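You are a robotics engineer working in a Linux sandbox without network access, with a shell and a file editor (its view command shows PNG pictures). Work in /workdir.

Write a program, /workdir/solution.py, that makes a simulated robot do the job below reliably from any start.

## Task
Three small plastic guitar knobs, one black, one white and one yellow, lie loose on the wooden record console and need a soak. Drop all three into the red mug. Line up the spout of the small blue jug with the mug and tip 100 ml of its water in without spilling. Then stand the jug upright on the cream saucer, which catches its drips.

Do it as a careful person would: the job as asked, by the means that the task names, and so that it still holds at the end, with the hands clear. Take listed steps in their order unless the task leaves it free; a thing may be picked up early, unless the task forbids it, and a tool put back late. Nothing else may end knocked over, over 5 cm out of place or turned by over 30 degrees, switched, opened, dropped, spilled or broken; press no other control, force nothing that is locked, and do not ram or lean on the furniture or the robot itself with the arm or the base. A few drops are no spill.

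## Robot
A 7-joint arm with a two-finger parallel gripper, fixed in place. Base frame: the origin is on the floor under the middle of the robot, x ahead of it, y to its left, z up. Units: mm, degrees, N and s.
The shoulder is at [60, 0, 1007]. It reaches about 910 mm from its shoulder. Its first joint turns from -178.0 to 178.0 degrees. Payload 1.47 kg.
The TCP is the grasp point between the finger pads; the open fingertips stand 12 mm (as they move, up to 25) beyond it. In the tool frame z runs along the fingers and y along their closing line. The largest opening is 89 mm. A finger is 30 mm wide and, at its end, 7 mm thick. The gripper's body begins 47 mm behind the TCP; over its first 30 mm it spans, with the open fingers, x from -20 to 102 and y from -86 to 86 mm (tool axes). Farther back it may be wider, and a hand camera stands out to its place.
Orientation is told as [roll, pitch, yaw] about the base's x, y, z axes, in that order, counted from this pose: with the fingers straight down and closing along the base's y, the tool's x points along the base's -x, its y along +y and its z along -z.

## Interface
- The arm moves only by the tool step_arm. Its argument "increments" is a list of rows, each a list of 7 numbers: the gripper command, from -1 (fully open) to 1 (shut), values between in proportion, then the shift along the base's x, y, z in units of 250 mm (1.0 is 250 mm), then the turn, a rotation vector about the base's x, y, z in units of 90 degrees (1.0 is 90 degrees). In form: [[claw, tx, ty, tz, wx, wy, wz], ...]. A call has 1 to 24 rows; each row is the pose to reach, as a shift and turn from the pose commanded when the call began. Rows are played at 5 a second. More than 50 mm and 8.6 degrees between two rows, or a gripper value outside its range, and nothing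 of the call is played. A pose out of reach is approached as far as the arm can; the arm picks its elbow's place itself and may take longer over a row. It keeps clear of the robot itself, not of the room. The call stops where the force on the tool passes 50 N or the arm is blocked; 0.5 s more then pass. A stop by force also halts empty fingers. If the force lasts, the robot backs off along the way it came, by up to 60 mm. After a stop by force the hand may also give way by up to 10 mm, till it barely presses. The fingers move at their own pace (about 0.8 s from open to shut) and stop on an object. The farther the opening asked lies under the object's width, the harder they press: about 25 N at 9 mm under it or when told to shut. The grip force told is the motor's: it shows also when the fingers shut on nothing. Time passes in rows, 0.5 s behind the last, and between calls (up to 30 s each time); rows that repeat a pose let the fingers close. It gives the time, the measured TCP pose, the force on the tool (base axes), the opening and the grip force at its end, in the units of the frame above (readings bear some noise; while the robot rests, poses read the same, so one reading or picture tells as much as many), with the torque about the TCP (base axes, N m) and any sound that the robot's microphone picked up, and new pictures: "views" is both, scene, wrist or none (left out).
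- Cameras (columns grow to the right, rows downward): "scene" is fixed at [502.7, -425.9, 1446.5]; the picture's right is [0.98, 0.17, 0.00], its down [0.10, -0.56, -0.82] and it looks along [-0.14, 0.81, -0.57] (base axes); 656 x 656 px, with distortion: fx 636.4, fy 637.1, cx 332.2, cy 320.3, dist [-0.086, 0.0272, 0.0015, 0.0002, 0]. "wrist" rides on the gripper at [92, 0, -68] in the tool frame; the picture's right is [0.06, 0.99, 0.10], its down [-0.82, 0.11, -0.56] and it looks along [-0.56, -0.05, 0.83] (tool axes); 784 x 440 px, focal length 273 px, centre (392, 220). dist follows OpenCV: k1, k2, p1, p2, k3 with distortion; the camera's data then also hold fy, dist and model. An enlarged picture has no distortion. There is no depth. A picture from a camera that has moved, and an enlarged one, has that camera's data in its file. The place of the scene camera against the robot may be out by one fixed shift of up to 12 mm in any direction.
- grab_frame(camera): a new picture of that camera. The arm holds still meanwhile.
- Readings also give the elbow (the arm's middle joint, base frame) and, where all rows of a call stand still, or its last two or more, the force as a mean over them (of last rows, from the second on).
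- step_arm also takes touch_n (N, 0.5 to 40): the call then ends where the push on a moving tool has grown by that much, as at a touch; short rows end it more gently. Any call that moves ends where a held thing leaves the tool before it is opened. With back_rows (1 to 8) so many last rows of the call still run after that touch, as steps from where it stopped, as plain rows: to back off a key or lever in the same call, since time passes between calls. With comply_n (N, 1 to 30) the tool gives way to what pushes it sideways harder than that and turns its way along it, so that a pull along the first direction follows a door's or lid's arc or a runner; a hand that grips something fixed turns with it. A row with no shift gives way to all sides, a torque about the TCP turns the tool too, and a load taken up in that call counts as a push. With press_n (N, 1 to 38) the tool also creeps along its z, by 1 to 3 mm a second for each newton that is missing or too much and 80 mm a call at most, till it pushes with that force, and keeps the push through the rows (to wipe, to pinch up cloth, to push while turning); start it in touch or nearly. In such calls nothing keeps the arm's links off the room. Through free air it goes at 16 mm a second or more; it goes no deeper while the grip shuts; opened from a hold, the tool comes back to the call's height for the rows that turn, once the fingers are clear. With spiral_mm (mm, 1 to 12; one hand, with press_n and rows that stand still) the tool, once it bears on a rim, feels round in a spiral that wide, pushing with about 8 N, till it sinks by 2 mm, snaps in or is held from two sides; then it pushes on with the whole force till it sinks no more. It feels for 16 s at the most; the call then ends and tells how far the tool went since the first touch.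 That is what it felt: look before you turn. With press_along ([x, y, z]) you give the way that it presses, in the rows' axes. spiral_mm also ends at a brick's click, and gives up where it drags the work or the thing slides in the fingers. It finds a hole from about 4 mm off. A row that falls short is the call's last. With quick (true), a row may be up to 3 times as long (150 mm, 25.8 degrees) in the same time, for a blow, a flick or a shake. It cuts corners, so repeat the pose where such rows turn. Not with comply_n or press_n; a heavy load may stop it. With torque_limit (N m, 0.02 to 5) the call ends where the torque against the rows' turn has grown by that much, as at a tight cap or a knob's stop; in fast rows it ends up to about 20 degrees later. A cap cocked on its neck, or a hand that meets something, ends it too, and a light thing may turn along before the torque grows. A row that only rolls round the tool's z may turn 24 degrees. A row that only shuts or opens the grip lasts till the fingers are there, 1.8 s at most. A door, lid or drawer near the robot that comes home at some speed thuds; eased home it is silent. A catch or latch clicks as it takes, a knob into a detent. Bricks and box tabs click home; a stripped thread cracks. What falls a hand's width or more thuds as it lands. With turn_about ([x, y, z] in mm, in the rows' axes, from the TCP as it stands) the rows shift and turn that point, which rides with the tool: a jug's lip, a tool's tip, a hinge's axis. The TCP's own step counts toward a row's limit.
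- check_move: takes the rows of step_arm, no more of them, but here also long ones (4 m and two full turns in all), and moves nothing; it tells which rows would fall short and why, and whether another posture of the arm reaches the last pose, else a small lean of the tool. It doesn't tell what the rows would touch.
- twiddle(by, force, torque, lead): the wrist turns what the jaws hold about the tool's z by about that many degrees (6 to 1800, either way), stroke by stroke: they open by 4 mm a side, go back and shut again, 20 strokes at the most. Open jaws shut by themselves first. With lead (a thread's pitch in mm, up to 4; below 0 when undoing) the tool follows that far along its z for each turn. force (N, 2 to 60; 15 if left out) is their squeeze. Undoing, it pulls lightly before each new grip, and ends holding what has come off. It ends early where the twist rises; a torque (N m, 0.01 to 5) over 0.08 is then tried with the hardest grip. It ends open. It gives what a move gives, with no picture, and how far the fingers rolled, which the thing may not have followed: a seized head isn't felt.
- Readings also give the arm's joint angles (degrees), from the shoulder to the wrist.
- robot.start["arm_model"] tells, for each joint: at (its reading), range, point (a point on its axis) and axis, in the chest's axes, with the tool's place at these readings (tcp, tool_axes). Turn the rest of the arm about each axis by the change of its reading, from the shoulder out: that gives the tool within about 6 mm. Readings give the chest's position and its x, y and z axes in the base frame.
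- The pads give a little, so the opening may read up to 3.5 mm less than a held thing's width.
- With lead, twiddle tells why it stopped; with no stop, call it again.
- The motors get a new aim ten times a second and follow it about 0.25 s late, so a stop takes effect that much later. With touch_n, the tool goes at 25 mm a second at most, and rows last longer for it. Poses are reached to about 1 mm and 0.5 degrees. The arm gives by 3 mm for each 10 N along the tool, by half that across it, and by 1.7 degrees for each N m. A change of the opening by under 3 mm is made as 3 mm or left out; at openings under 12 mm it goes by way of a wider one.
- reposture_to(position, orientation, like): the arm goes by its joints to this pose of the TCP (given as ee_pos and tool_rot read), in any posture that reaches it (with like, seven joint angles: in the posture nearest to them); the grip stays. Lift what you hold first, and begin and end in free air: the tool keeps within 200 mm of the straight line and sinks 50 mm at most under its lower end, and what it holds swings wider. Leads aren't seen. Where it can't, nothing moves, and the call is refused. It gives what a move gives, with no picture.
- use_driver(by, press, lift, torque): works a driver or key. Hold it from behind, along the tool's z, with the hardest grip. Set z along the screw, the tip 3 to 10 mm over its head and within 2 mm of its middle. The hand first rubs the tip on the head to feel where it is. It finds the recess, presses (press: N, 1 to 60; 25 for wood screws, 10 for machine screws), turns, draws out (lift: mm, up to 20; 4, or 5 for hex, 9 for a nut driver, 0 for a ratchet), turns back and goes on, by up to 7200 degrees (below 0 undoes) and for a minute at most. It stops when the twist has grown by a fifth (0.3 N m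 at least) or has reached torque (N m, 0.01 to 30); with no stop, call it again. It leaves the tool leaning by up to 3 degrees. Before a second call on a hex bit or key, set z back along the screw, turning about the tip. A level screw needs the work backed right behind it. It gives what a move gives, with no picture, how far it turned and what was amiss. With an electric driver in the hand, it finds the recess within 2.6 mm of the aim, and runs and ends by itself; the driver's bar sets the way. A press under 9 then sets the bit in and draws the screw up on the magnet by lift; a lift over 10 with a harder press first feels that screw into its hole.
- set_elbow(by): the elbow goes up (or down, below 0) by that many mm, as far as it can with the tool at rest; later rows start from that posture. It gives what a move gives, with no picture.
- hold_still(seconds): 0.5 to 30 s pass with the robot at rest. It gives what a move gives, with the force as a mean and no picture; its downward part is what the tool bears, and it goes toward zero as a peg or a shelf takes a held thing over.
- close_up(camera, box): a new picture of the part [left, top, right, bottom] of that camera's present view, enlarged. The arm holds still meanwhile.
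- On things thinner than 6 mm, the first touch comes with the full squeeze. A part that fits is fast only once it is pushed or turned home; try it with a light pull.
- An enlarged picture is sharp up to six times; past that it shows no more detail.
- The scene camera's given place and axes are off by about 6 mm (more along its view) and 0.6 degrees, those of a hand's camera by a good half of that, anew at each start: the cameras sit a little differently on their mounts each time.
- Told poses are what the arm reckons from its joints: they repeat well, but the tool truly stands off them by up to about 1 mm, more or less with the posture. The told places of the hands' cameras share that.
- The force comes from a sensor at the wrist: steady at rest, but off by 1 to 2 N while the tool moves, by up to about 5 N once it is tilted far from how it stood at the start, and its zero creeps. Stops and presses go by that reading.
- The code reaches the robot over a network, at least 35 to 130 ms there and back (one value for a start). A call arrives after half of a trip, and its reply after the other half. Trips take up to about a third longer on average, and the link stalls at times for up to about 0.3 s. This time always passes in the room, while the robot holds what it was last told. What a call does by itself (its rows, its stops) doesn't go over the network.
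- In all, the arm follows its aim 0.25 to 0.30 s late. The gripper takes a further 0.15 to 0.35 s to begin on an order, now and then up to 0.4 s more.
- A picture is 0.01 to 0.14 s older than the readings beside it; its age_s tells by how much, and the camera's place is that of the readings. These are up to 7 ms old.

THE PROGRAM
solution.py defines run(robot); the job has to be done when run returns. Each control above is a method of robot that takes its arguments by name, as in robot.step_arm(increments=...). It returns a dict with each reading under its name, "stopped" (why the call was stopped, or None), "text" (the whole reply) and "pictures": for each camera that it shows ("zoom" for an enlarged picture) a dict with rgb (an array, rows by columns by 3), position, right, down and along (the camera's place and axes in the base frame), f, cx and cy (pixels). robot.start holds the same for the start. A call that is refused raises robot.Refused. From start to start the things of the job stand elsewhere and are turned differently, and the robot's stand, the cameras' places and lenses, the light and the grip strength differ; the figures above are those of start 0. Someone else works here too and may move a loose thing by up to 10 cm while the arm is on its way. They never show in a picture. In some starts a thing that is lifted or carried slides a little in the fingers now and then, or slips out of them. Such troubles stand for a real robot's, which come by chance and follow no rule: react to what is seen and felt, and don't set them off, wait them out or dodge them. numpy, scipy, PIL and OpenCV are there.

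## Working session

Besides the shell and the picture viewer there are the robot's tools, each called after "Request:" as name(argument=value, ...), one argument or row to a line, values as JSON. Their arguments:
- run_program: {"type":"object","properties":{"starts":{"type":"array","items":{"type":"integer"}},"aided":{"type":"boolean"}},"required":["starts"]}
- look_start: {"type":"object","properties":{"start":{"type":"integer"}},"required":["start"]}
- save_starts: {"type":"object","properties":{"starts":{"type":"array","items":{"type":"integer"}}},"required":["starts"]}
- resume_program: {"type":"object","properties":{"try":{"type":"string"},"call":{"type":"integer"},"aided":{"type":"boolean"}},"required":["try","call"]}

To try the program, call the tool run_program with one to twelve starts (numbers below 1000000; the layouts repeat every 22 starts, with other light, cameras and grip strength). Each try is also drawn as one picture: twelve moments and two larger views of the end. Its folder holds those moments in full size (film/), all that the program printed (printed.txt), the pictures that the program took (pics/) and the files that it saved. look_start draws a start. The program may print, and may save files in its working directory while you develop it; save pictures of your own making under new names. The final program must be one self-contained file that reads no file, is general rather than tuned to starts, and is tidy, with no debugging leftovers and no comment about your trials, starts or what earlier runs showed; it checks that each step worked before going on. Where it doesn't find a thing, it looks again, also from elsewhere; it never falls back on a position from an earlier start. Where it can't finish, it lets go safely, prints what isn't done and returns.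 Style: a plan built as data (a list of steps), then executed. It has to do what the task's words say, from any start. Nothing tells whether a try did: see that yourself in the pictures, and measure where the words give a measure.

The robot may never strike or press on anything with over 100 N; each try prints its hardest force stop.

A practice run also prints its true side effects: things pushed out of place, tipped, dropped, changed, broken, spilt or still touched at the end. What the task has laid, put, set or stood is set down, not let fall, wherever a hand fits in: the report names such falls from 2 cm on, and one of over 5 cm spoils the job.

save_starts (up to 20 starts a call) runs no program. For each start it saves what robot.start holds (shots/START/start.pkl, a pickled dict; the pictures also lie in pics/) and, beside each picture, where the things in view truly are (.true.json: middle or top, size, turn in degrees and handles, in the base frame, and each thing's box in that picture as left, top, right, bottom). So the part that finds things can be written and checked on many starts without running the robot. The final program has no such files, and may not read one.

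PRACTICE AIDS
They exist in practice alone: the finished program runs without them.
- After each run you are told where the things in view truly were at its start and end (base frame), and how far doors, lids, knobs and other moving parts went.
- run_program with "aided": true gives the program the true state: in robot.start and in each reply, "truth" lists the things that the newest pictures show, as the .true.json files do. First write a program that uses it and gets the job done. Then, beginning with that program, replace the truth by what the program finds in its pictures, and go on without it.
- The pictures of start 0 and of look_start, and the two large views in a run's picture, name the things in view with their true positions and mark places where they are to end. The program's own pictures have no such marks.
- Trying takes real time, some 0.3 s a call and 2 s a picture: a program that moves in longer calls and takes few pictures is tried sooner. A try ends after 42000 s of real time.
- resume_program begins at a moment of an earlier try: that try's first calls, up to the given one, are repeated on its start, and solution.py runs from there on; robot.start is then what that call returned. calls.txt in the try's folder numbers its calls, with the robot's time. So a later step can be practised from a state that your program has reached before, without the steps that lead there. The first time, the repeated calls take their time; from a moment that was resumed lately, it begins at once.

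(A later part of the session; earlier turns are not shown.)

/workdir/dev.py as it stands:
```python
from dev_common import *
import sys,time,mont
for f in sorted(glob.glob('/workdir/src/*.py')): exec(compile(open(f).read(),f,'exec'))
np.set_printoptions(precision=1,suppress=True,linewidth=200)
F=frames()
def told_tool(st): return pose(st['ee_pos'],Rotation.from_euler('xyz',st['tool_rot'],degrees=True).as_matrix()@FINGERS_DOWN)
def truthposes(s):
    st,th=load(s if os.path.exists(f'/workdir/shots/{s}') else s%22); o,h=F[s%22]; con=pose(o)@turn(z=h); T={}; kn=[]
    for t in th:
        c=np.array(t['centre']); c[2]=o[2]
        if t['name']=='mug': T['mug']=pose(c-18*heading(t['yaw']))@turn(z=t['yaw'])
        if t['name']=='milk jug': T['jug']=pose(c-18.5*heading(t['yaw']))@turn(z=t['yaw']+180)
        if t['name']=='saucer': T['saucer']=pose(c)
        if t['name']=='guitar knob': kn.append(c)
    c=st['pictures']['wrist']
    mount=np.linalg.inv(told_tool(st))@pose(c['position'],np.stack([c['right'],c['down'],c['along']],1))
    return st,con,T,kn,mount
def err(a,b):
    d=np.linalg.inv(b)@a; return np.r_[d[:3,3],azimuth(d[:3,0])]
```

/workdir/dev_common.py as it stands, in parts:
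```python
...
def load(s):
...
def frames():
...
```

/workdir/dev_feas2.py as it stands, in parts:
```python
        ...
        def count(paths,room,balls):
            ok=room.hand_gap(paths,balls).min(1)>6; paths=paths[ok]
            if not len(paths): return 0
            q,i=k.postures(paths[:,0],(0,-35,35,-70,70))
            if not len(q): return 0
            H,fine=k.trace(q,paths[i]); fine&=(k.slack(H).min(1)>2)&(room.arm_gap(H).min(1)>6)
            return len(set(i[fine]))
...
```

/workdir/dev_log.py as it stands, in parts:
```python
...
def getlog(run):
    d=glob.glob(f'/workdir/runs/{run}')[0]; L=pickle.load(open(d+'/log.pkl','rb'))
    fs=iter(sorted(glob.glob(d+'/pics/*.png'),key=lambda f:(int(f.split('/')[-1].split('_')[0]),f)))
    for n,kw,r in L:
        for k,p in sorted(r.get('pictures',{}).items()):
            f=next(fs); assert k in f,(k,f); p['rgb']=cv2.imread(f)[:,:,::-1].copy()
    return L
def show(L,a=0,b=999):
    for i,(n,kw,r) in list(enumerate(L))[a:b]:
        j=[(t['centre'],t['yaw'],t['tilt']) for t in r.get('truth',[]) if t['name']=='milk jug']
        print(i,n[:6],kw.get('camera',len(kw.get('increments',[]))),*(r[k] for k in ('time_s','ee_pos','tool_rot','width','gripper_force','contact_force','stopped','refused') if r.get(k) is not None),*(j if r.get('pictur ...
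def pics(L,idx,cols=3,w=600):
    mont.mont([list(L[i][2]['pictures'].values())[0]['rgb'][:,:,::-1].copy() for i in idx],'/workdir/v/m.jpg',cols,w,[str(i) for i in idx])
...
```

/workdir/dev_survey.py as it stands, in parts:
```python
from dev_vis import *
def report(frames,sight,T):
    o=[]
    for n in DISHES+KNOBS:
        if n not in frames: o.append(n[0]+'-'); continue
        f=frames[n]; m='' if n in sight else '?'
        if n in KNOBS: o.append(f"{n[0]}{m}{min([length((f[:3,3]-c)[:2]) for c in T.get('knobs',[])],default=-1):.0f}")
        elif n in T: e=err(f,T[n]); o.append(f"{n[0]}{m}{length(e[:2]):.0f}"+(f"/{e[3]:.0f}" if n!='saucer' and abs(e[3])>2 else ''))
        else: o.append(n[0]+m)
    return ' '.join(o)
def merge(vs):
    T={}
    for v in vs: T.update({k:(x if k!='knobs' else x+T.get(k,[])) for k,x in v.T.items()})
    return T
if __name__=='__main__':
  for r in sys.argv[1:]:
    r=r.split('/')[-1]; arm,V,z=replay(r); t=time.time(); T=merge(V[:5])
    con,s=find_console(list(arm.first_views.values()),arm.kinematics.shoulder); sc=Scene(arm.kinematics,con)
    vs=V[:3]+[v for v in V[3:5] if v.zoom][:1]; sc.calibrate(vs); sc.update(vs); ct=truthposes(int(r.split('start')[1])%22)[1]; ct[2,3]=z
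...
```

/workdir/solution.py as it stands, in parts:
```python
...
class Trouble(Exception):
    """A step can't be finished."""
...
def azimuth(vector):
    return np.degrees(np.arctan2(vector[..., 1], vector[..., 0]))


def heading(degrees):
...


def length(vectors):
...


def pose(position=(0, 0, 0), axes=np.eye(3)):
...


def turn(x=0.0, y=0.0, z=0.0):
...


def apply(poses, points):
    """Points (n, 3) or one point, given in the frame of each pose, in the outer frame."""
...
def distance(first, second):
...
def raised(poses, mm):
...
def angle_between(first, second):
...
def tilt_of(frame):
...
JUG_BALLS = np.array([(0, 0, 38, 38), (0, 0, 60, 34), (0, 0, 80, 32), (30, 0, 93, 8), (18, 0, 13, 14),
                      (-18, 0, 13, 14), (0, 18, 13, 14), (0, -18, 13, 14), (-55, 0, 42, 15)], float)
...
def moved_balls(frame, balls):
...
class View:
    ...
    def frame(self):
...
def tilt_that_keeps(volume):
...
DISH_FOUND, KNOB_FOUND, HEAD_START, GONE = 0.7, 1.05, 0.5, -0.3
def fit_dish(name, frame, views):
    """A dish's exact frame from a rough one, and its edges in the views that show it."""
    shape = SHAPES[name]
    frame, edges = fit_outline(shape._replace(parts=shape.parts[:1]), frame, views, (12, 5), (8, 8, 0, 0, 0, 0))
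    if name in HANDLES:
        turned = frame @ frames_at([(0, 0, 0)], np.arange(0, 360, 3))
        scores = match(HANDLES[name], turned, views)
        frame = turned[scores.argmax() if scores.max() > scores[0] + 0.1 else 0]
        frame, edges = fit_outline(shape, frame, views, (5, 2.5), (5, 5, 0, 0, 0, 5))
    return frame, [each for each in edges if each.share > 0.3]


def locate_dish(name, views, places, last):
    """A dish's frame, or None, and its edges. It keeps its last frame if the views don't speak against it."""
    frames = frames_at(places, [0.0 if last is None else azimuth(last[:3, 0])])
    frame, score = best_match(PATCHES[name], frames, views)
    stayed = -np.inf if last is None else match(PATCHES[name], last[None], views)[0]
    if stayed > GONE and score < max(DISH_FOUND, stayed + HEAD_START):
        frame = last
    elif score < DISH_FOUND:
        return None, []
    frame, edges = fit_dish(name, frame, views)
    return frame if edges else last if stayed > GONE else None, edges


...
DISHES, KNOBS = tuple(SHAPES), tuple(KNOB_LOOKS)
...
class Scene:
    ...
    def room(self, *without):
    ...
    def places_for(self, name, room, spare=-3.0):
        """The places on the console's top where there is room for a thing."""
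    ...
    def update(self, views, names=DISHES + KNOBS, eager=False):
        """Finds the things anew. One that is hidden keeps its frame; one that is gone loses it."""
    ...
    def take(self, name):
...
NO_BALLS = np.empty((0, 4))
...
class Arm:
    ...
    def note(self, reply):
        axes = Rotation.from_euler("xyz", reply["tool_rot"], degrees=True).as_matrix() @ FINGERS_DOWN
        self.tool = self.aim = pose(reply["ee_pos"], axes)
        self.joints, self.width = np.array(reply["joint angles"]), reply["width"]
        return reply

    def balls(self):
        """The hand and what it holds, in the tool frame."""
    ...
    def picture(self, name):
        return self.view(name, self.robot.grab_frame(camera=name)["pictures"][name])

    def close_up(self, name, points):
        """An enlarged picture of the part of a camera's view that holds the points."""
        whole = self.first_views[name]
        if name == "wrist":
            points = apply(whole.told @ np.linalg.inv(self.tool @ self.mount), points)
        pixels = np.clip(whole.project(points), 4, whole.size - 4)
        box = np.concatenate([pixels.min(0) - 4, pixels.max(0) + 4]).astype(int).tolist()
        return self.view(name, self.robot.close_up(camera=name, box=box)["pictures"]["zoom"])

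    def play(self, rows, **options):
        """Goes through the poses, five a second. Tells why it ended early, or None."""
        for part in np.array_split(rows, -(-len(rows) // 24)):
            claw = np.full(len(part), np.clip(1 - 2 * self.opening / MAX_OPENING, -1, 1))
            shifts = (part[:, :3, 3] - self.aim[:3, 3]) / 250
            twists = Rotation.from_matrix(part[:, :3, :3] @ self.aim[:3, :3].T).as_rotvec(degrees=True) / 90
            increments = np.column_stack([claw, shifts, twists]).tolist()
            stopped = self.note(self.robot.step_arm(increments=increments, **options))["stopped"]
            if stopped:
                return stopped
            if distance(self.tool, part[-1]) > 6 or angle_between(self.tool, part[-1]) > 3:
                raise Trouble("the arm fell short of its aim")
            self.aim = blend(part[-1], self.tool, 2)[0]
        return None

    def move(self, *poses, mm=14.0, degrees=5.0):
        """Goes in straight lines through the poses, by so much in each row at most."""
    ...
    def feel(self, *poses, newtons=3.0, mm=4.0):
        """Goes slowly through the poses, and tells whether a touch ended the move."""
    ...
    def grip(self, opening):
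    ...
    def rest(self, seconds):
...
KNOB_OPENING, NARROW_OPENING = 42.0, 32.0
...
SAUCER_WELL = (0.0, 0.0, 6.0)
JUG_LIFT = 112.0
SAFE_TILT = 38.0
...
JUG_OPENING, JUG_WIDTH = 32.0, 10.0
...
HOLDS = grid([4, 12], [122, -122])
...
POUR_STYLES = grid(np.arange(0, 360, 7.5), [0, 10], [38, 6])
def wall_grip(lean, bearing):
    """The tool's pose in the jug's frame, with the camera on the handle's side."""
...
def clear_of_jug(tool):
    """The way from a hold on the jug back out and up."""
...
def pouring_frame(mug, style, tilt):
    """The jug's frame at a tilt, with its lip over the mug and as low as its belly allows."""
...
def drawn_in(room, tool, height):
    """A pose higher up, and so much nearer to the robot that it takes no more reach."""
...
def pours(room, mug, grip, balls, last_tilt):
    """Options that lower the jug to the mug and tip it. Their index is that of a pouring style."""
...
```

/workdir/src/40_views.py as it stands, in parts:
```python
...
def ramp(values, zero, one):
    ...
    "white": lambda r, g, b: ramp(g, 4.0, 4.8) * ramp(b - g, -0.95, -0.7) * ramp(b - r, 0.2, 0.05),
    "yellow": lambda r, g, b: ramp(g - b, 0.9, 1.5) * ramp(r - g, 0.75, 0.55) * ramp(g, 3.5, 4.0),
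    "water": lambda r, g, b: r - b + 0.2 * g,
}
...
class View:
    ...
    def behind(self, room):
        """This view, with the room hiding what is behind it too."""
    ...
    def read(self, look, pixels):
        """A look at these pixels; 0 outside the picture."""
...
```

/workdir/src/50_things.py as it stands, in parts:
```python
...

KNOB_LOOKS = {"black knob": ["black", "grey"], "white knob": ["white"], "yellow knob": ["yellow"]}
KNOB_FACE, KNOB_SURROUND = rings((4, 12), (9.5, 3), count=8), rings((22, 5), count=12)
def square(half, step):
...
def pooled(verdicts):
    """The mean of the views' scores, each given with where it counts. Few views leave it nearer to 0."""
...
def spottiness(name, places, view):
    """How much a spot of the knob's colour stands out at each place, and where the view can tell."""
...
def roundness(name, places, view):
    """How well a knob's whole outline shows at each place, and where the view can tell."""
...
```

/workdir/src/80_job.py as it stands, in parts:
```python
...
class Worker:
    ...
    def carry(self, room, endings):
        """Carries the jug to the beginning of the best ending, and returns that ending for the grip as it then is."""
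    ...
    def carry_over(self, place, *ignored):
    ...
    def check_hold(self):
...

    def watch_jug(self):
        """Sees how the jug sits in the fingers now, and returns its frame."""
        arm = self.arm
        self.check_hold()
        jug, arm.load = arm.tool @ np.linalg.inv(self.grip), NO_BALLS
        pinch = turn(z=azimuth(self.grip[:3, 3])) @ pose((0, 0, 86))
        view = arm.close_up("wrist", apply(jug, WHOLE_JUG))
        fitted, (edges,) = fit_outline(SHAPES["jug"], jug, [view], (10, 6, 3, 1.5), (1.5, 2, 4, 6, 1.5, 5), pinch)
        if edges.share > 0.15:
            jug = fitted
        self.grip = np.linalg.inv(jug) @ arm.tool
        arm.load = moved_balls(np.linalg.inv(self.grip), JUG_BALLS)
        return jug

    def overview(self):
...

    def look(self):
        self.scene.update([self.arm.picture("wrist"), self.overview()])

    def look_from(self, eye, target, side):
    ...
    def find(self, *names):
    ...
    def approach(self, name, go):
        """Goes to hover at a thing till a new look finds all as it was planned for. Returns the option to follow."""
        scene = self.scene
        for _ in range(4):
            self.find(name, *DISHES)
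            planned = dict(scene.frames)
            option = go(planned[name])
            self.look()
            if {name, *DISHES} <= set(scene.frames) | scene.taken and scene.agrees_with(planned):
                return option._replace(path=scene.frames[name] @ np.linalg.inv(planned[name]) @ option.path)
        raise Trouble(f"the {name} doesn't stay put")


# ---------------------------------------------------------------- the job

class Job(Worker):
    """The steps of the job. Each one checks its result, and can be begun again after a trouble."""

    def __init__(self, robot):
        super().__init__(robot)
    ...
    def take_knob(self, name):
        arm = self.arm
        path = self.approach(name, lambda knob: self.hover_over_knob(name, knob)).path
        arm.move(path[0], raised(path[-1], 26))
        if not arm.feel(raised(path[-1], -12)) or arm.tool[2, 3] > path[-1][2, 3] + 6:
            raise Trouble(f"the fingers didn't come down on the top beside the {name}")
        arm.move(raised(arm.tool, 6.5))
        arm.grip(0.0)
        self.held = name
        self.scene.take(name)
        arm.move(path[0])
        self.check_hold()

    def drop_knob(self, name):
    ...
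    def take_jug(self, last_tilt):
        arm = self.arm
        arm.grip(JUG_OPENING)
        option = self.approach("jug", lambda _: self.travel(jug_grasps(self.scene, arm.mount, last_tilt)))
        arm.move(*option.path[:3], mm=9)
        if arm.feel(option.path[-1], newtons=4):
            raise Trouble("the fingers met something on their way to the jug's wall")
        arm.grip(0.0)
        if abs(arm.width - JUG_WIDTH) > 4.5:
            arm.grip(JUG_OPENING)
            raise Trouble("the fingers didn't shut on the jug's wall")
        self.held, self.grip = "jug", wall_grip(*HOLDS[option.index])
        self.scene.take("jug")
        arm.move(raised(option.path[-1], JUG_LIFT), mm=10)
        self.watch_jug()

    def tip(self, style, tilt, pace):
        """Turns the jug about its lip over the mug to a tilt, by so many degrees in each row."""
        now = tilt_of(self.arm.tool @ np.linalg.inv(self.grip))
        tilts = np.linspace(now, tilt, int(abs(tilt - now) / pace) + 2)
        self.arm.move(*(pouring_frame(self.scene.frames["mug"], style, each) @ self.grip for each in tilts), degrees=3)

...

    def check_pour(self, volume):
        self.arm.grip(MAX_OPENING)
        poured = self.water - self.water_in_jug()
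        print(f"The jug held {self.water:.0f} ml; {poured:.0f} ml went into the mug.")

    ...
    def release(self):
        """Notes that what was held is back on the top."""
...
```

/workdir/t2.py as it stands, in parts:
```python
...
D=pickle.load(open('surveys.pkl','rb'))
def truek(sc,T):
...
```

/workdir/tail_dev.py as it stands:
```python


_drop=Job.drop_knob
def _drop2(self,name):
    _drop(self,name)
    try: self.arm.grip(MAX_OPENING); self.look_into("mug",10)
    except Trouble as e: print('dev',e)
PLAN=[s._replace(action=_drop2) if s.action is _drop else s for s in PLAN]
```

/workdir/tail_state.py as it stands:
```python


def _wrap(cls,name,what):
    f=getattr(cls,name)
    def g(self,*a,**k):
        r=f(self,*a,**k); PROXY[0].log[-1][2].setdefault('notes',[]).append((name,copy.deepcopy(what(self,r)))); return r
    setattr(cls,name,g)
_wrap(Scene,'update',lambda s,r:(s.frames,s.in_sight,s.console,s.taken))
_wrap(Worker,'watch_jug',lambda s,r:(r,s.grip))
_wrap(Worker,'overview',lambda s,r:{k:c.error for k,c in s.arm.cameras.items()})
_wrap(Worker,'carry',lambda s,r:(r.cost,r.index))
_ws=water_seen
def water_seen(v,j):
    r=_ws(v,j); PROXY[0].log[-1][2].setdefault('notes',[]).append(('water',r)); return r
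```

```bash
cd /workdir && python - <<'E'
def sub(f,a,b):
    s=open(f).read(); assert s.count(a)==1,(f,a,s.count(a)); open(f,'w').write(s.replace(a,b))
sub('src/40_views.py','''    "water":''','''    "pale": lambda r, g, b: 0.7 * b,
    "golden": lambda r, g, b: 1.3 * g - b,
    "water":''')
sub('src/50_things.py','''["white"], "yellow knob": ["yellow"]''','''["white", "pale"], "yellow knob": ["yellow", "golden"]''')
sub('src/40_views.py','ramp(g - b, 0.9, 1.5) * ramp(r - g, 0.75, 0.55)','ramp(g - b, 0.7, 1.2) * ramp(r - g, 0.8, 0.6)')
E
cat > dev_margin.py <<'E'
from t2 import *
for n in KNOBS:
  R=[]
  for r,(sc,vs,T) in D.items():
        K=truek(sc,T); sc.frames.update({k:pose((*c[:2],sc.console[2,3])) for k,c in K.items()}); P=sc.places_for(n,sc.room(*KNOBS)); d=length(P-K[n])
        for g in ([0,1,2,3],[0,3],[1,3],[2,3],[0],[1],[2],[3]):
            V=[vs[i].behind(sc.room(n)) for i in g]; s=pooled([spottiness(n,P,v) for v in V]); sp=[P[0]]
            while len(sp)<8 and s.max()>0: sp.append(P[s.argmax()]); s[length(P-sp[-1])<16]=0
            Q=np.vstack([p+square(10.5,1.5) for p in sp]); s=pooled([roundness(n,Q,v) for v in V]); d=length((Q-K[n])[:,:2]); R.append((np.where(d<15,s,0).max(),s[d>25].max(),len(g)))
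  R=np.array(R)
  for k in (4,2,1):
    r=R[R[:,2]==k]; print(n,k,'unseen',(r[:,0]<=0).mean().round(2),'true',np.percentile(r[r[:,0]>0,0],[0,5,20,50]),'false',np.percentile(r[:,1],[50,80,95,100]))
E
python dev_margin.py;  cat src/*.py tail_dev.py tail_state.py tail_log.py > solution.py
```

```text
black knob 4 unseen 0.0 true [1.8 1.8 1.9 2. ] false [0.4 0.7 0.8 1. ]
black knob 2 unseen 0.02 true [1.3 1.6 1.7 2. ] false [0.4 0.7 1.  1.3]
black knob 1 unseen 0.12 true [0.9 1.3 1.7 1.9] false [0.4 0.5 0.8 1.3]
white knob 4 unseen 0.0 true [1.4 1.7 2.  2.3] false [0.  0.  0.1 0.1]
white knob 2 unseen 0.04 true [1.4 1.8 2.  2.3] false [0.  0.  0.2 0.2]
white knob 1 unseen 0.19 true [1.4 1.5 1.9 2.1] false [0.  0.3 0.6 0.8]
yellow knob 4 unseen 0.0 true [2.1 2.2 2.2 2.3] false [0. 0. 0. 0.]
yellow knob 2 unseen 0.0 true [1.7 1.7 2.  2.2] false [0. 0. 0. 0.]
yellow knob 1 unseen 0.16 true [0.2 1.6 2.  2. ] false [0. 0. 0. 0.]
```

Request:
run_program(
  starts=[100],
  aided=true,
)

```text
start 100: the program ran to its end; ended at 259 s after 166 calls; force stops 0; side effects: none; picture: runs/022_start100/film.png
truly, at the start (base frame, mm): guitar knob middle [285.0, 407.0, 769.0], turned 120.0 degrees; mug middle [348.0, 521.0, 809.0], turned -70.0 degrees; guitar knob middle [470.0, 319.0, 769.0], turned -24.0 degrees; guitar knob middle [203.0, 257.0, 769.0], turned -161.0 degrees; milk jug middle [326.0, 225.0, 812.0], turned 60.0 degrees; saucer middle [570.0, 517.0, 772.0], turned -30.0 degrees; mixer phono fader middle [482.0, 92.0, 825.0], slid to 0.0 (shut 0.0, open 70.0); mixer tape fader middle [522.0, 58.0, 825.0], slid to 0.0 (shut 0.0, open 70.0); mixer phono mute button middle [550.0, 179.0, 820.0], slid to -0.0 (shut 0.0, open 3.0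); mixer synth fader middle [562.0, 25.0, 825.0], slid to 0.0 (shut 0.0, open 70.0); mixer tape mute button middle [589.0, 146.0, 820.0], slid to -0.0 (shut 0.0, open 3.0); mixer phono pan knob middle [580.0, 208.0, 827.0], turned to 135.0 degrees (shut 0.0, open 270.0); mixer tape pan knob middle [620.0, 175.0, 827.0], turned to 135.0 degrees (shut 0.0, open 270.0); mixer drums fader middle [602.0, -9.0, 825.0], slid to 0.0 (shut 0.0, open 70.0); mixer synth mute button middle [629.0, 112.0, 820.0], slid to -0.0 (shut 0.0, open 3.0); mixer phono tone knob middle [609.0, 242.0, 827.0], turned to 135.0 degrees (shut 0.0, open 270.0)
truly, at the end (base frame, mm): mug middle [348.0, 521.0, 809.0], turned -70.0 degrees; milk jug middle [582.0, 503.0, 818.0], turned -49.0 degrees; saucer middle [570.0, 517.0, 772.0], turned -30.0 degrees; record washer felt lips middle [218.0, 522.0, 924.0], slid to -0.0 (shut 0.0, open 4.0); record washer suction arm middle [254.0, 566.0, 931.0], turned to 0.0 degrees (shut 0.0, open 50.0); mixer phono mute button middle [550.0, 179.0, 820.0], slid to -0.0 (shut 0.0, open 3.0); mixer phono fader middle [482.0, 92.0, 825.0], slid to 0.0 (shut 0.0, open 70.0); mixer phono pan knob middle [580.0, 208.0, 827.0], turned to 135.0 degrees (shut 0.0, open 270.0); mixer phono tone knob middle [609.0, 242.0, 827.0], turned to 135.0 degrees (shut 0.0, open 270.0); mixer phono gain knob middle [637.0, 275.0, 827.0], turned to 135.0 degrees (shut 0.0, open 270.0); mixer tape mute button middle [589.0, 146.0, 820.0], slid to -0.0 (shut 0.0, open 3.0); mixer tape fader middle [522.0, 58.0, 825.0], slid to 0.0 (shut 0.0, open 70.0); mixer tape pan knob middle [620.0, 175.0, 827.0], turned to 135.0 degrees (shut 0.0, open 270.0); record washer platter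 middle [70.0, 634.0, 904.0], turned to -0.0 degrees (shut 0.0, open 360.0); mixer tape tone knob middle [649.0, 208.0, 827.0], turned to 135.0 degrees (shut 0.0, open 270.0); record washer middle [85.0, 621.0, 868.0], turned -40.0 degrees
truly, parts that move: mixer phono fader slides from 0 (shut) to 70 (open) mm: 0 at the start, 0 to 0 on the way, 0 at the end; mixer tape fader slides from 0 (shut) to 70 (open) mm: 0 at the start, 0 to 0 on the way, 0 at the end; mixer phono mute button slides from 0 (shut) to 3 (open) mm: -0 at the start, -0 to -0 on the way, -0 at the end; mixer synth fader slides from 0 (shut) to 70 (open) mm: 0 at the start, 0 to 0 on the way, 0 at the end; mixer tape mute button slides from 0 (shut) to 3 (open) mm: -0 at the start, -0 to -0 on the way, -0 at the end; mixer phono pan knob turns from 0 (shut) to 270 (open) degrees: 135 at the start, 135 to 135 on the way, 135 at the end; mixer tape pan knob turns from 0 (shut) to 270 (open) degrees: 135 at the start, 135 to 135 on the way, 135 at the end; mixer drums fader slides from 0 (shut) to 70 (open) mm: 0 at the start, 0 to 0 on the way, 0 at the end
Trying to drop the black knob into the mug: the black knob isn't between the fingers.
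Trying to pour the water into the mug: the arm stopped: stopped in row 6: the held thing left the tool; the commanded pose is now the measured one.
The jug held 136 ml; 103 ml went into the mug.
calls 167 cpu 26
```

View /workdir/runs/022_start100/film.png

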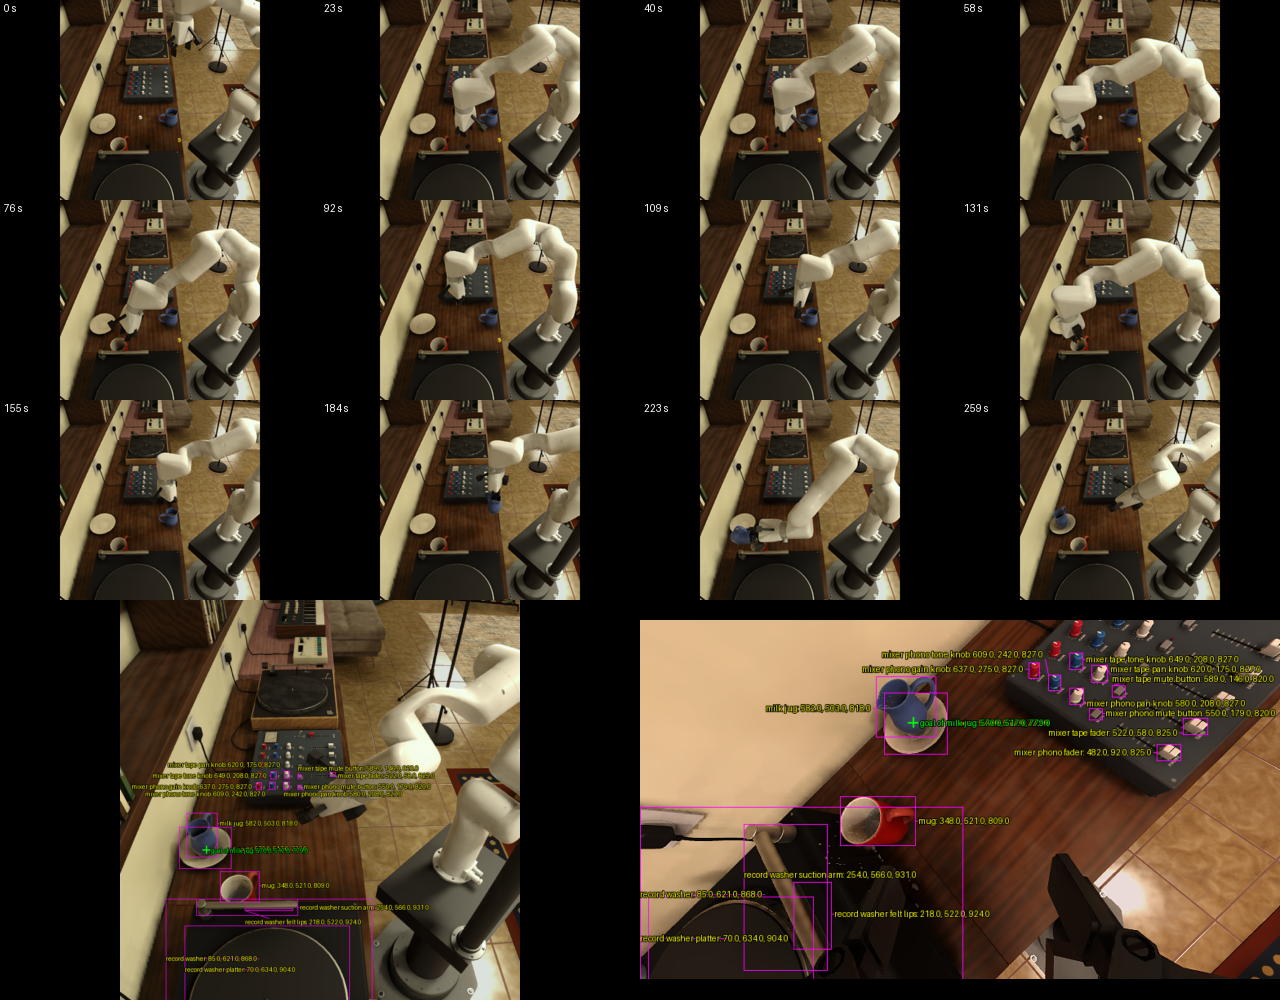

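```bash
cd /workdir
cat > dev_run.py <<'E'
from dev_survey import *
def tr(r,z):
    T={}
    for t in r.get('truth',[]):
        c=np.array(t['centre']); c[2]=z
        if t['name']=='mug': T['mug']=pose(c-18*heading(t['yaw']))@turn(z=t['yaw'])
        if t['name']=='milk jug': T['jug']=pose(c-18.5*heading(t['yaw']))@turn(z=t['yaw']+180); T['raw']=t
        if t['name']=='saucer': T['saucer']=pose(c)
        if t['name']=='guitar knob': T.setdefault('knobs',[]).append(c)
    return T
if __name__=='__main__':
  L=pickle.load(open(glob.glob(f'runs/{sys.argv[1]}')[0]+'/log.pkl','rb')); a,b=(int(sys.argv[2]),int(sys.argv[3])) if len(sys.argv)>2 else (0,0)
  for i,(n,kw,r) in enumerate(L):
    if b and not a<=i<b: continue
    if b and n not in('grab_frame','close_up') or r.get('refused') or (r.get('stopped') and 'touch' not in r['stopped']):
        print(i,n[:6],len(kw.get('increments',[])),*(str(r[k])[:70] for k in ('time_s','ee_pos','tool_rot','width','contact_force','stopped','refused','sound') if r.get(k) is not None))
    for k,x in r.get('notes',[]):
        if k=='update':
            T=tr(L[i-1][2],0); U=tr(r,0); U['knobs']=U.get('knobs',[])+T.get('knobs',[]); T.update(U); print(i,report(x[0],x[1],T))
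        if k=='watch_jug': t=tr(r,0).get('raw',{}); print(i,'held tilt',tilt_of(x[0]).round(1),t.get('tilt'),(apply(x[0],(-18.5,0,50))-t.get('centre',0)),'grip',x[1][:3,3])
        if k in('water','carry'): print(i,k,np.round(x,1) if x is not None else x)
E
python dev_run.py 022*
```

```text
7 m2 j2 s1 b- w- y-
7 m2 j0 s2 b1 w1 y1
11 m2/141 j1 s1 b1 w1 y2
15 m2/143 j1 s1 b1 w1 y2
17 step_a 10 29.6 [285.4, 406.1, 785.4] [-0.2, 0.0, 15.0] 42.5 [0.1, 0.2, 0.3] stopped in row 10: the force on the tool changed by as much as was ask
24 m2/144 j1 s2 b0 w1 y2
28 m2/143 j0 s1 b0 w1 y3
30 step_a 10 48.0 [330.2, 447.9, 788.0] [0.1, -12.3, 44.8] 42.5 [0.5, 0.2, 0.7] stopped in row 9: the force on the tool changed by as much as was aske
36 m1 j1 s2 b- w2 y3
39 m1 j1 s2 b- w2 y3
51 m1/140 j1 s1 b- w1 y3
55 m1/141 j1 s1 b- w1 y4
57 step_a 10 87.1 [469.4, 318.2, 785.3] [0.0, -0.1, -90.0] 41.5 [0.0, 0.0, 0.7] stopped in row 10: the force on the tool changed by as much as was ask
63 m1 j1 s2 b- w- y2
66 m1 j1 s2 b- w- y2
78 m1/140 j1 s1 b- w- y2
82 m1/141 j1 s1 b- w- y2
84 step_a 10 123.4 [202.0, 257.9, 788.2] [-0.2, -12.0, -104.7] 41.5 [-0.4, -0.1, 1.4] stopped in row 9: the force on the tool changed by as much as was aske
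90 m1 j1 s2 b- w- y-
93 m1 j1 s2 b- w- y-
104 water 138.0
106 water 134.9
110 m1/139 j1 s2 b- w- y-
113 m1/142 j1 s2 b- w- y-
117 step_a 12 166.2 [342.2, 211.6, 906.1] [-2.0, -12.0, -87.9] 0.0 [0.2, 0.3, 0.2] stopped in row 6: the held thing left the tool; the commanded pose is 
121 m2/142 j1 s2 b- w- y-
125 m2/143 j1 s2 b- w- y-
130 held tilt 0.1 0 [ 0.7 -0.2 -0.3] grip [-14.4  21.6  97.6]
133 held tilt 38.2 38 [0.2 0.1 1.1] grip [-14.8  22.1  97.1]
133 carry [  1.3 116. ]
135 m1/143 j- s1 b- w- y-
142 held tilt 73.8 74 [-0.2 -0.8 -0.8] grip [-15.   22.1  99.5]
145 held tilt 76.6 77 [ 0.4 -0.6  0.1] grip [-14.7  22.4  99.5]
150 held tilt 0.7 0 [ 0.1 -0.8  0.5] grip [-14.5  22.4  99.7]
150 carry [ 1.7 39. ]
152 m1/142 j- s1 b- w- y-
154 step_a 12 244.3 [561.4, 490.7, 867.4] [-3.2, 0.7, 163.0] 8.1 [0.3, 0.6, -1.8] stopped in row 11: the force on the tool changed by as much as was ask
158 m1/-162 j5 s1 b- w- y-
161 water 32.8
163 water 33.9
```

```bash
cd /workdir && python - <<'E'
from dev_log import *
L=getlog('022*')
idx=[10,11,157,158,134,135,142,151,152]+[i for i,(n,kw,r) in enumerate(L) if n=='close_up' and kw['camera']=='wrist' and i<103]
pics(L,idx,4,420)
E
```

```text
(no output)
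```

View /workdir/v/m.jpg

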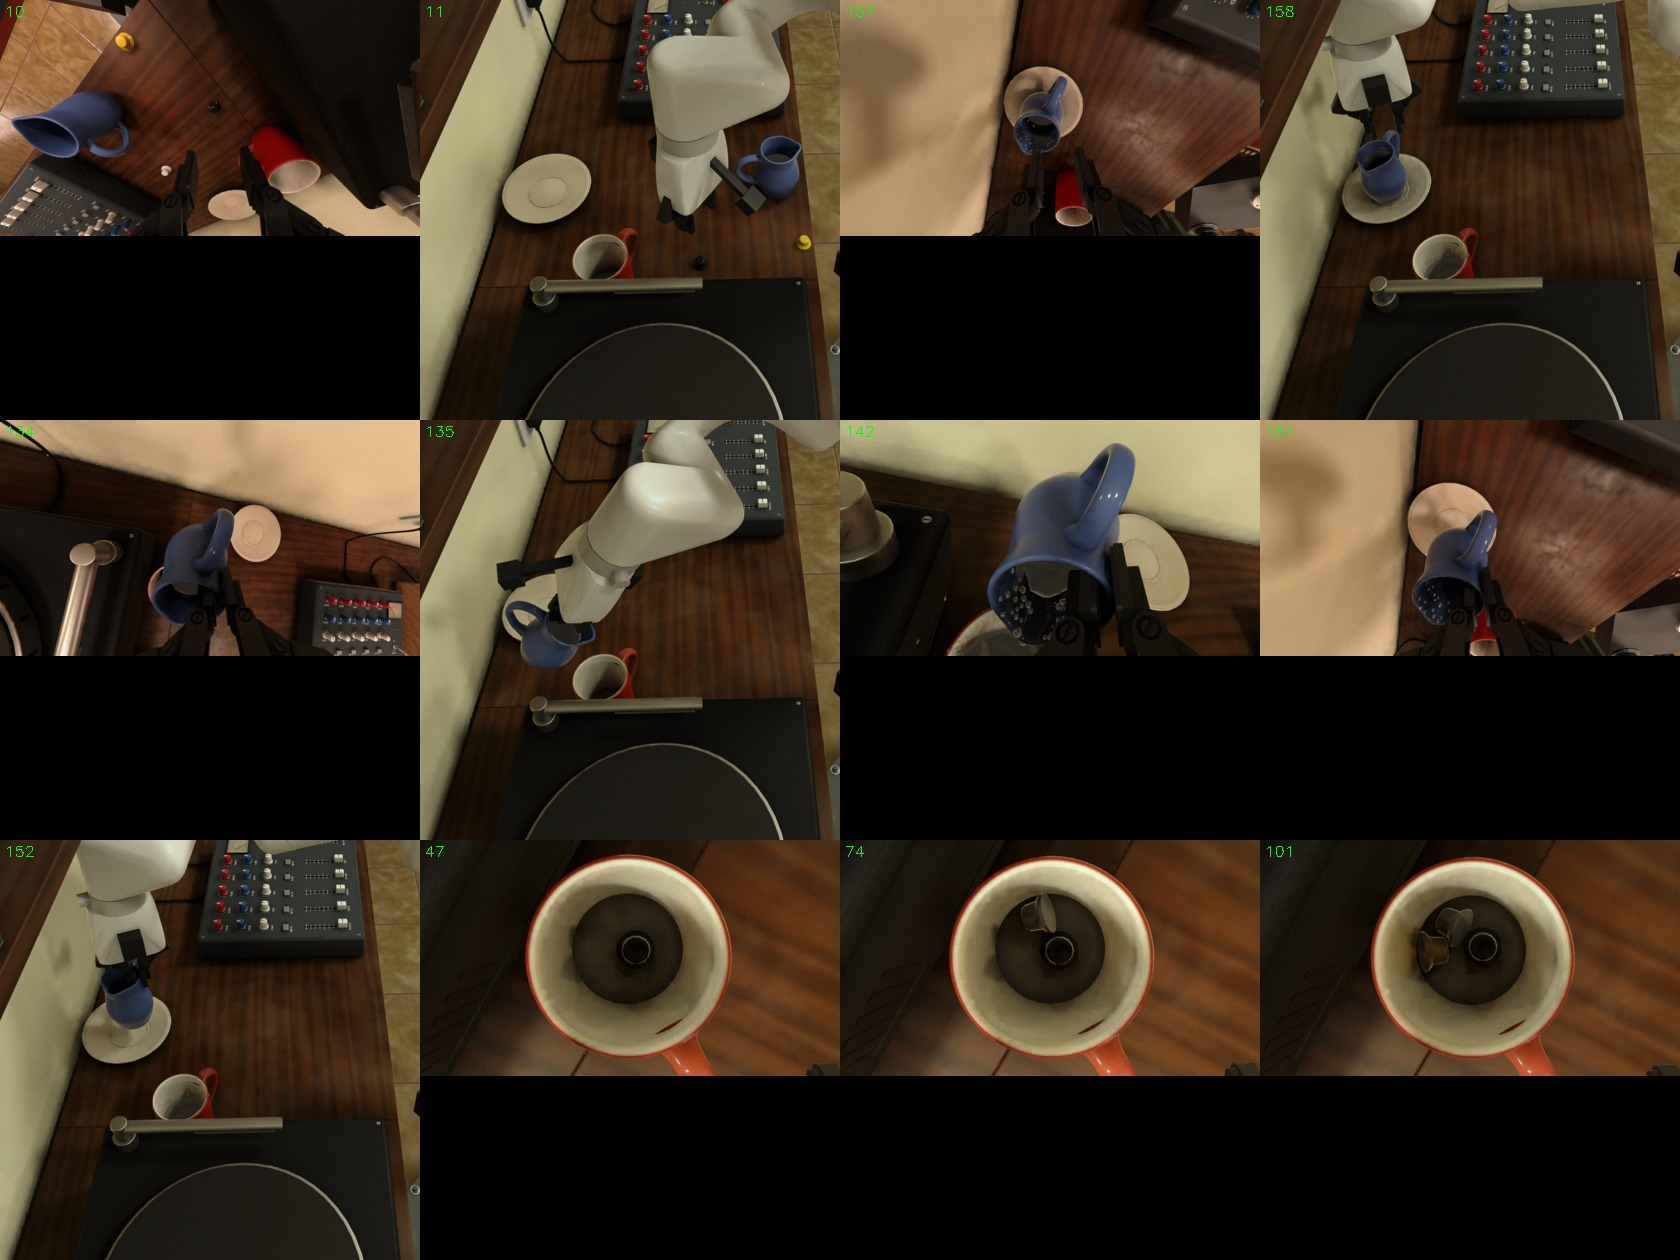

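```bash
cd /workdir && cat > ed.py <<'E'
def sub(f,a,b):
    import glob
    f=glob.glob(f'/workdir/src/{f}*')[0]; s=open(f).read(); assert s.count(a)==1,(f,a,s.count(a)); open(f,'w').write(s.replace(a,b))
E
python - <<'E'
from ed import sub
sub('50','scores.max() > scores[0] + 0.1 else 0]','scores.max() > max(scores[0], 0) + 0.1 else 0]')
from dev_run import *
L=pickle.load(open('runs/022_start100/log.pkl','rb'))
print(L[158][2]['notes'][-1][1][0]['jug'][:3,3],L[158][2]['notes'][-1][1][2][:3,3],L[158][2]['notes'][0])
print([ (t['centre'],t['tilt']) for i in (23,24,120,121) for t in L[i][2]['truth'] if t['name'] in('guitar knob','milk jug')])
print(L[20][2]['text'][:600])
E
sed -i "s/'touch' not in/'as much as' not in/" dev_run.py; python dev_run.py 022* 16 23;python dev_run.py 022* 114 120; python dev_run.py 022* 152 157; cat src/*.py tail_state.py tail_log.py > solution.py
```

```text
[574.  514.1 762.3] [477.9  91.6 762.3] ('overview', {'scene': array([ 4.7,  6.1,  6.9, -0.2,  0.1, -0.2]), 'wrist': array([-0.9, -0. , -2.5, -0.2, -0.2,  0.1])})
[([332.0, 450.0, 769.0], 0), ([470.0, 319.0, 769.0], 0), ([203.0, 257.0, 769.0], 0), ([326.0, 225.0, 812.0], 0), ([332.0, 450.0, 769.0], 0), ([470.0, 319.0, 769.0], 0), ([203.0, 257.0, 769.0], 0), ([326.0, 225.0, 812.0], 0), ([349.0, 539.0, 776.0], 0), ([334.0, 556.0, 778.0], 108), ([320.0, 541.0, 778.0], 108), ([328.0, 196.0, 812.0], 0), ([349.0, 539.0, 776.0], 0), ([334.0, 556.0, 778.0], 108), ([320.0, 541.0, 778.0], 108), ([328.0, 196.0, 812.0], 0)]
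time_s: 34.9
ee_pos: [284.5, 405.3, 917.4]
tool_rot: [0.3, 0.1, 15.1]
contact_force: [0.3, 0.0, 0.0]
ft_torque: [-0.02, 0.05, -0.01]
width: 0.0
gripper_force: 22.8
joint angles: [44.5, 2.0, 16.6, 123.2, -0.4, 54.7, -133.8]
elbow: [92.9, 53.0, 1297.8]
joints allow a turn about the tool's z of: [300.0, -40.0]
chest position: [0.1, -0.1, 1007.2]
chest axes: [[1.0, 0.0, 0.0], [0.0, 1.0, 0.0], [0.0, 0.0, 1.0]]
16 step_a 9 27.0 [284.7, 406.0, 814.5] [-0.5, 0.1, 15.0] 42.5 [-0.1, 0.5, -0.2]
17 step_a 10 29.6 [285.4, 406.1, 785.4] [-0.2, 0.0, 15.0] 42.5 [0.1, 0.2, 0.3] stopped in row 10: the force on the tool changed by as much as was ask
18 step_a 1 30.4 [285.4, 405.7, 792.3] [-0.2, 0.0, 15.0] 42.5 [0.2, 0.2, -0.4]
19 step_a 2 32.4 [285.3, 405.6, 792.1] [-0.3, 0.0, 15.0] 0.0 [0.2, 0.3, -0.2]
20 step_a 9 34.9 [284.5, 405.3, 917.4] [0.3, 0.1, 15.1] 0.0 [0.3, 0.0, 0.0]
21 hold_s 0 36.5 [284.6, 405.6, 917.6] [0.3, 0.1, 15.1] 0.0 [0.2, 0.0, -0.2]
22 step_a 1 37.4 [284.6, 405.6, 917.6] [0.3, 0.1, 15.1] 0.0 [0.2, 0.0, 0.0]
114 step_a 5 160.2 [342.7, 219.0, 897.2] [-1.9, -11.9, -88.0] 31.9 [0.0, 0.4, 0.4]
115 step_a 10 162.9 [343.0, 211.4, 859.5] [-1.9, -11.8, -88.0] 31.9 [-0.1, 0.1, 0.2]
116 step_a 2 164.5 [342.5, 210.9, 859.6] [-1.9, -11.7, -87.4] 9.9 [-0.5, -0.1, 0.9]
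117 step_a 12 166.2 [342.2, 211.6, 906.1] [-2.0, -12.0, -87.9] 0.0 [0.2, 0.3, 0.2] stopped in row 6: the held thing left the tool; the commanded pose is 
118 hold_s 0 167.8 [342.3, 211.7, 906.0] [-2.1, -12.1, -87.9] 0.0 [0.1, 0.4, -0.2]
119 step_a 1 168.7 [342.3, 211.7, 906.0] [-2.1, -12.1, -87.9] 0.0 [0.0, 0.4, -0.1]
152 m1/142 j- s1 b- w- y-
153 step_a 5 241.5 [556.6, 486.1, 883.2] [-3.2, 0.7, 163.0] 8.1 [0.3, 0.7, -2.4]
154 step_a 12 244.3 [561.4, 490.7, 867.4] [-3.2, 0.7, 163.0] 8.1 [0.3, 0.6, -1.8] stopped in row 11: the force on the tool changed by as much as was ask
155 step_a 2 245.9 [561.4, 490.7, 867.3] [-3.2, 0.7, 163.0] 31.6 [0.4, 0.5, 0.0]
156 step_a 11 248.9 [560.4, 488.5, 935.3] [-3.2, 0.7, 163.0] 31.6 [0.0, 0.3, 0.0]
```

```bash
cd /workdir && python - <<'E'
from ed import sub
sub('50','if stayed > GONE and score < max(DISH_FOUND, stayed + HEAD_START):','if stayed > GONE and (score < max(DISH_FOUND, stayed + HEAD_START) or distance(frame, last) < 12):')
sub('80','''        raise Trouble(f"the {name} doesn't stay put")
''','''        raise Trouble(f"the {name} doesn't stay put")

    def confirm(self, name):
        """Looks once more, at the last moment, whether a thing still stands where it stood."""
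        before = self.scene.frames[name]
        self.look(name)
        if name not in self.scene.frames or distance(before, self.scene.frames[name]) > 7:
            raise Trouble(f"the {name} isn't where it was")
''')
sub('80','''    def look(self):
        self.scene.update([self.arm.picture("wrist"), self.overview()])
''','''    def look(self, *names):
        self.scene.update([self.arm.picture("wrist"), self.overview()], names or DISHES + KNOBS)
''')
sub('80','''        arm.grip(0.0)
        self.held = name
        self.scene.take(name)
        arm.move(path[0])
        self.check_hold()
''','''        arm.grip(0.0)
        self.held = name
        self.scene.take(name)
        self.check_hold()
        arm.move(path[0])
''')
sub('80','''        self.check_hold()
        arm.grip(NARROW_OPENING)
''','''        self.confirm("mug")
        self.check_hold()
        arm.grip(NARROW_OPENING)
''')
sub('80','''        """Sees how the jug sits in the fingers now, and returns its frame."""
        arm = self.arm
        self.check_hold()
        jug, arm.load = arm.tool @ np.linalg.inv(self.grip), NO_BALLS
''','''        """Sees how the jug sits in the fingers now. Tells whether it could be made out."""
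        arm = self.arm
        self.check_hold()
        jug, arm.load = self.held_jug(), NO_BALLS
''')
sub('80','''        if edges.share > 0.15:
            jug = fitted
        self.grip = np.linalg.inv(jug) @ arm.tool
        arm.load = moved_balls(np.linalg.inv(self.grip), JUG_BALLS)
        return jug
''','''        seen = edges.share > 0.2
        if seen:
            self.grip = np.linalg.inv(fitted) @ arm.tool
        arm.load = moved_balls(np.linalg.inv(self.grip), JUG_BALLS)
        return seen
''')
sub('80','''    def watch_jug(self):''','''    def held_jug(self):
        return self.arm.tool @ np.linalg.inv(self.grip)

    def watch_jug(self):''')
sub('80','''        if abs(arm.width - JUG_WIDTH) > 4.5:
            arm.grip(JUG_OPENING)
            raise Trouble("the fingers didn't shut on the jug's wall")
        self.held, self.grip = "jug", wall_grip(*HOLDS[option.index])
        self.scene.take("jug")
        arm.move(raised(option.path[-1], JUG_LIFT), mm=10)
''','''        self.held, self.grip = "jug", wall_grip(*HOLDS[option.index])
        stood = self.scene.take("jug")
        if abs(arm.width - JUG_WIDTH) > 4.5 or not self.watch_jug() or angle_between(stood, self.held_jug()) > 15:
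            arm.grip(JUG_OPENING)
            self.release()
            raise Trouble("the fingers didn't shut on the jug's wall as planned")
        arm.move(raised(option.path[-1], JUG_LIFT), mm=10)
''')
s=open('src/80_job.py').read()
a=s.index('    def tip('); b=s.index('    def check_pour(')
s=s[:a]+'''    def tip(self, mug, style, tilt, pace):
        """Turns the jug about its lip over the mug to a tilt, by so many degrees in each row."""
        now = tilt_of(self.held_jug())
        tilts = np.linspace(now, tilt, int(abs(tilt - now) / pace) + 2)
        self.arm.move(*(pouring_frame(mug, style, each) @ self.grip for each in tilts), degrees=3)

    def pour(self, volume):
        arm, scene = self.arm, self.scene
        first_tilt, last_tilt = tilt_that_keeps([self.water, self.water - volume])
        if not self.held:
            self.take_jug(last_tilt)
        option = self.approach("mug", lambda mug: self.carry(
            scene.room(), pours(scene.room(), mug, self.grip, arm.balls(), last_tilt)))
        mug, style = scene.frames["mug"], POUR_STYLES[option.index]
        arm.move(*option.path[:3], mm=8)
        try:
            for tilt in (first_tilt - 6, (first_tilt + last_tilt) / 2):
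                self.tip(mug, style, tilt, 0.8)
                self.confirm("mug")
                self.watch_jug()
            for _ in range(3):
                self.tip(mug, style, last_tilt, 0.6)
                arm.rest(4)
                self.watch_jug()
                if tilt_of(self.held_jug()) > last_tilt - 1.2:
                    return
            raise Trouble("the jug keeps sagging in the fingers")
        finally:
            self.tip(mug, style, SAFE_TILT, 2.5)
            arm.move(drawn_in(scene.room(), arm.aim, style[2]))

    def land_jug(self, path, *under):
        """Lowers the jug till it stands, makes sure of what should be under it, and lets go."""
        arm = self.arm
        arm.move(*path[:2], mm=8)
        if not arm.feel(raised(path[-1], 4), raised(path[-1], -10), mm=2.5) or distance(arm.tool, path[-1]) > 8:
            raise Trouble("the jug didn't come to stand where it should")
        for name in under:
            self.confirm(name)
        jug = self.held_jug()
        arm.grip(JUG_OPENING)
        self.release()
        self.scene.frames["jug"] = pose(jug[:3, 3]) @ turn(z=azimuth(jug[:3, 0]))
        arm.move(*clear_of_jug(arm.tool), mm=9)

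    def stand_jug(self):
        if not self.held:
            self.take_jug(SAFE_TILT)
        option = self.approach("saucer", lambda saucer: self.carry_over(apply(saucer, SAUCER_WELL), "saucer"))
        self.land_jug(option.path, "saucer")
        self.look()
        self.find("jug", "saucer")
        if distance(self.scene.frames["jug"], self.scene.frames["saucer"]) > 20:
            raise Trouble("the jug stands off the saucer's middle")

'''+s[b:]
open('src/80_job.py','w').write(s)
sub('60','''self.robot.grab_frame(camera=name)["pictures"][name])''','''self.robot.grab_frame(camera=name)["pictures"][name])''')
from dev_run import *
L=pickle.load(open('runs/022_start100/log.pkl','rb'))
print([ (i,t['centre'],t['yaw']) for i in (104,106,110,113,120) for t in L[i][2]['truth'] if t['name'] in('milk jug',)])
print(L[109][2].keys(), L[110][2].keys())
E
python - <<'E'
s=open('/workdir/tail_state.py').read()
s=s.replace("lambda s,r:(r,s.grip))","lambda s,r:(s.held_jug(),s.grip,SHARE[0]))")
s+='''SHARE=[0]; _fo=fit_outline
def fit_outline(*a,**k):
    r=_fo(*a,**k); SHARE[0]=r[1][0].share; return r
'''
open('/workdir/tail_state.py','w').write(s)
s=open('/workdir/dev_run.py').read()
s=s[:s.index("if __name__")]+'''if __name__=='__main__':
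 for d in sorted(glob.glob(f'runs/{sys.argv[1]}')):
  L=pickle.load(open(d+'/log.pkl','rb')); a,b=(int(sys.argv[2]),int(sys.argv[3])) if len(sys.argv)>2 else (0,0); o=[]; print(d)
  for i,(n,kw,r) in enumerate(L):
    if b and not a<=i<b: continue
    if b and n not in('grab_frame','close_up') or r.get('refused') or (r.get('stopped') and 'as much as' not in r['stopped']):
        o.append('\\n'+' '.join([str(i),n[:6],str(len(kw.get('increments',[]))),*(str(r[k])[:60] for k in ('time_s','ee_pos','tool_rot','width','contact_force','stopped','refused','sound') if r.get(k) is not None)]))
    for k,x in r.get('notes',[]):
        if k=='update':
            T=tr(L[i-1][2],0); U=tr(r,0); U['knobs']=U.get('knobs',[])+T.get('knobs',[]); T.update(U)
            w=[q for q,nm in zip(report(x[0],x[1],T).split(),DISHES+KNOBS) if nm not in x[3] and (len(x[1])>1 or nm in x[1] or not x[1]) and (b or not re.fullmatch(r'[mjs][0-3]?|[bwy]\\??(-1|[0-3])',q))]
            if w: o.append(f"{i}:"+','.join(w))
        if k=='watch_jug':
            t=tr(r,0).get('raw'); o.append(f"{i}:H{tilt_of(x[0]):.1f}"+(f"/{t['tilt']} e{length(apply(x[0],(-18.5,0,50))-t['centre']):.0f}" if t else '')+f" s{x[-1]:.2f}")
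        if k in('water','carry'): o.append(f"{i}:{k}{np.round(x,1) if x is not None else x}")
  print(' '.join(o))
'''
open('/workdir/dev_run.py','w').write('import re\n'+s)
E
cat src/*.py tail_state.py tail_log.py > solution.py
```

```text
[(104, [326.0, 225.0, 812.0], 60.0), (106, [326.0, 225.0, 812.0], 60.0), (110, [326.0, 225.0, 812.0], 60.0), (113, [326.0, 225.0, 812.0], 60.0), (120, [328.0, 196.0, 812.0], -7.0)]
dict_keys(['stopped', 'text', 'taken', 'truth', 'pictures']) dict_keys(['stopped', 'text', '1.58 times; it has an f, cx and cy of its own', 'truth', 'pictures', 'notes'])
```

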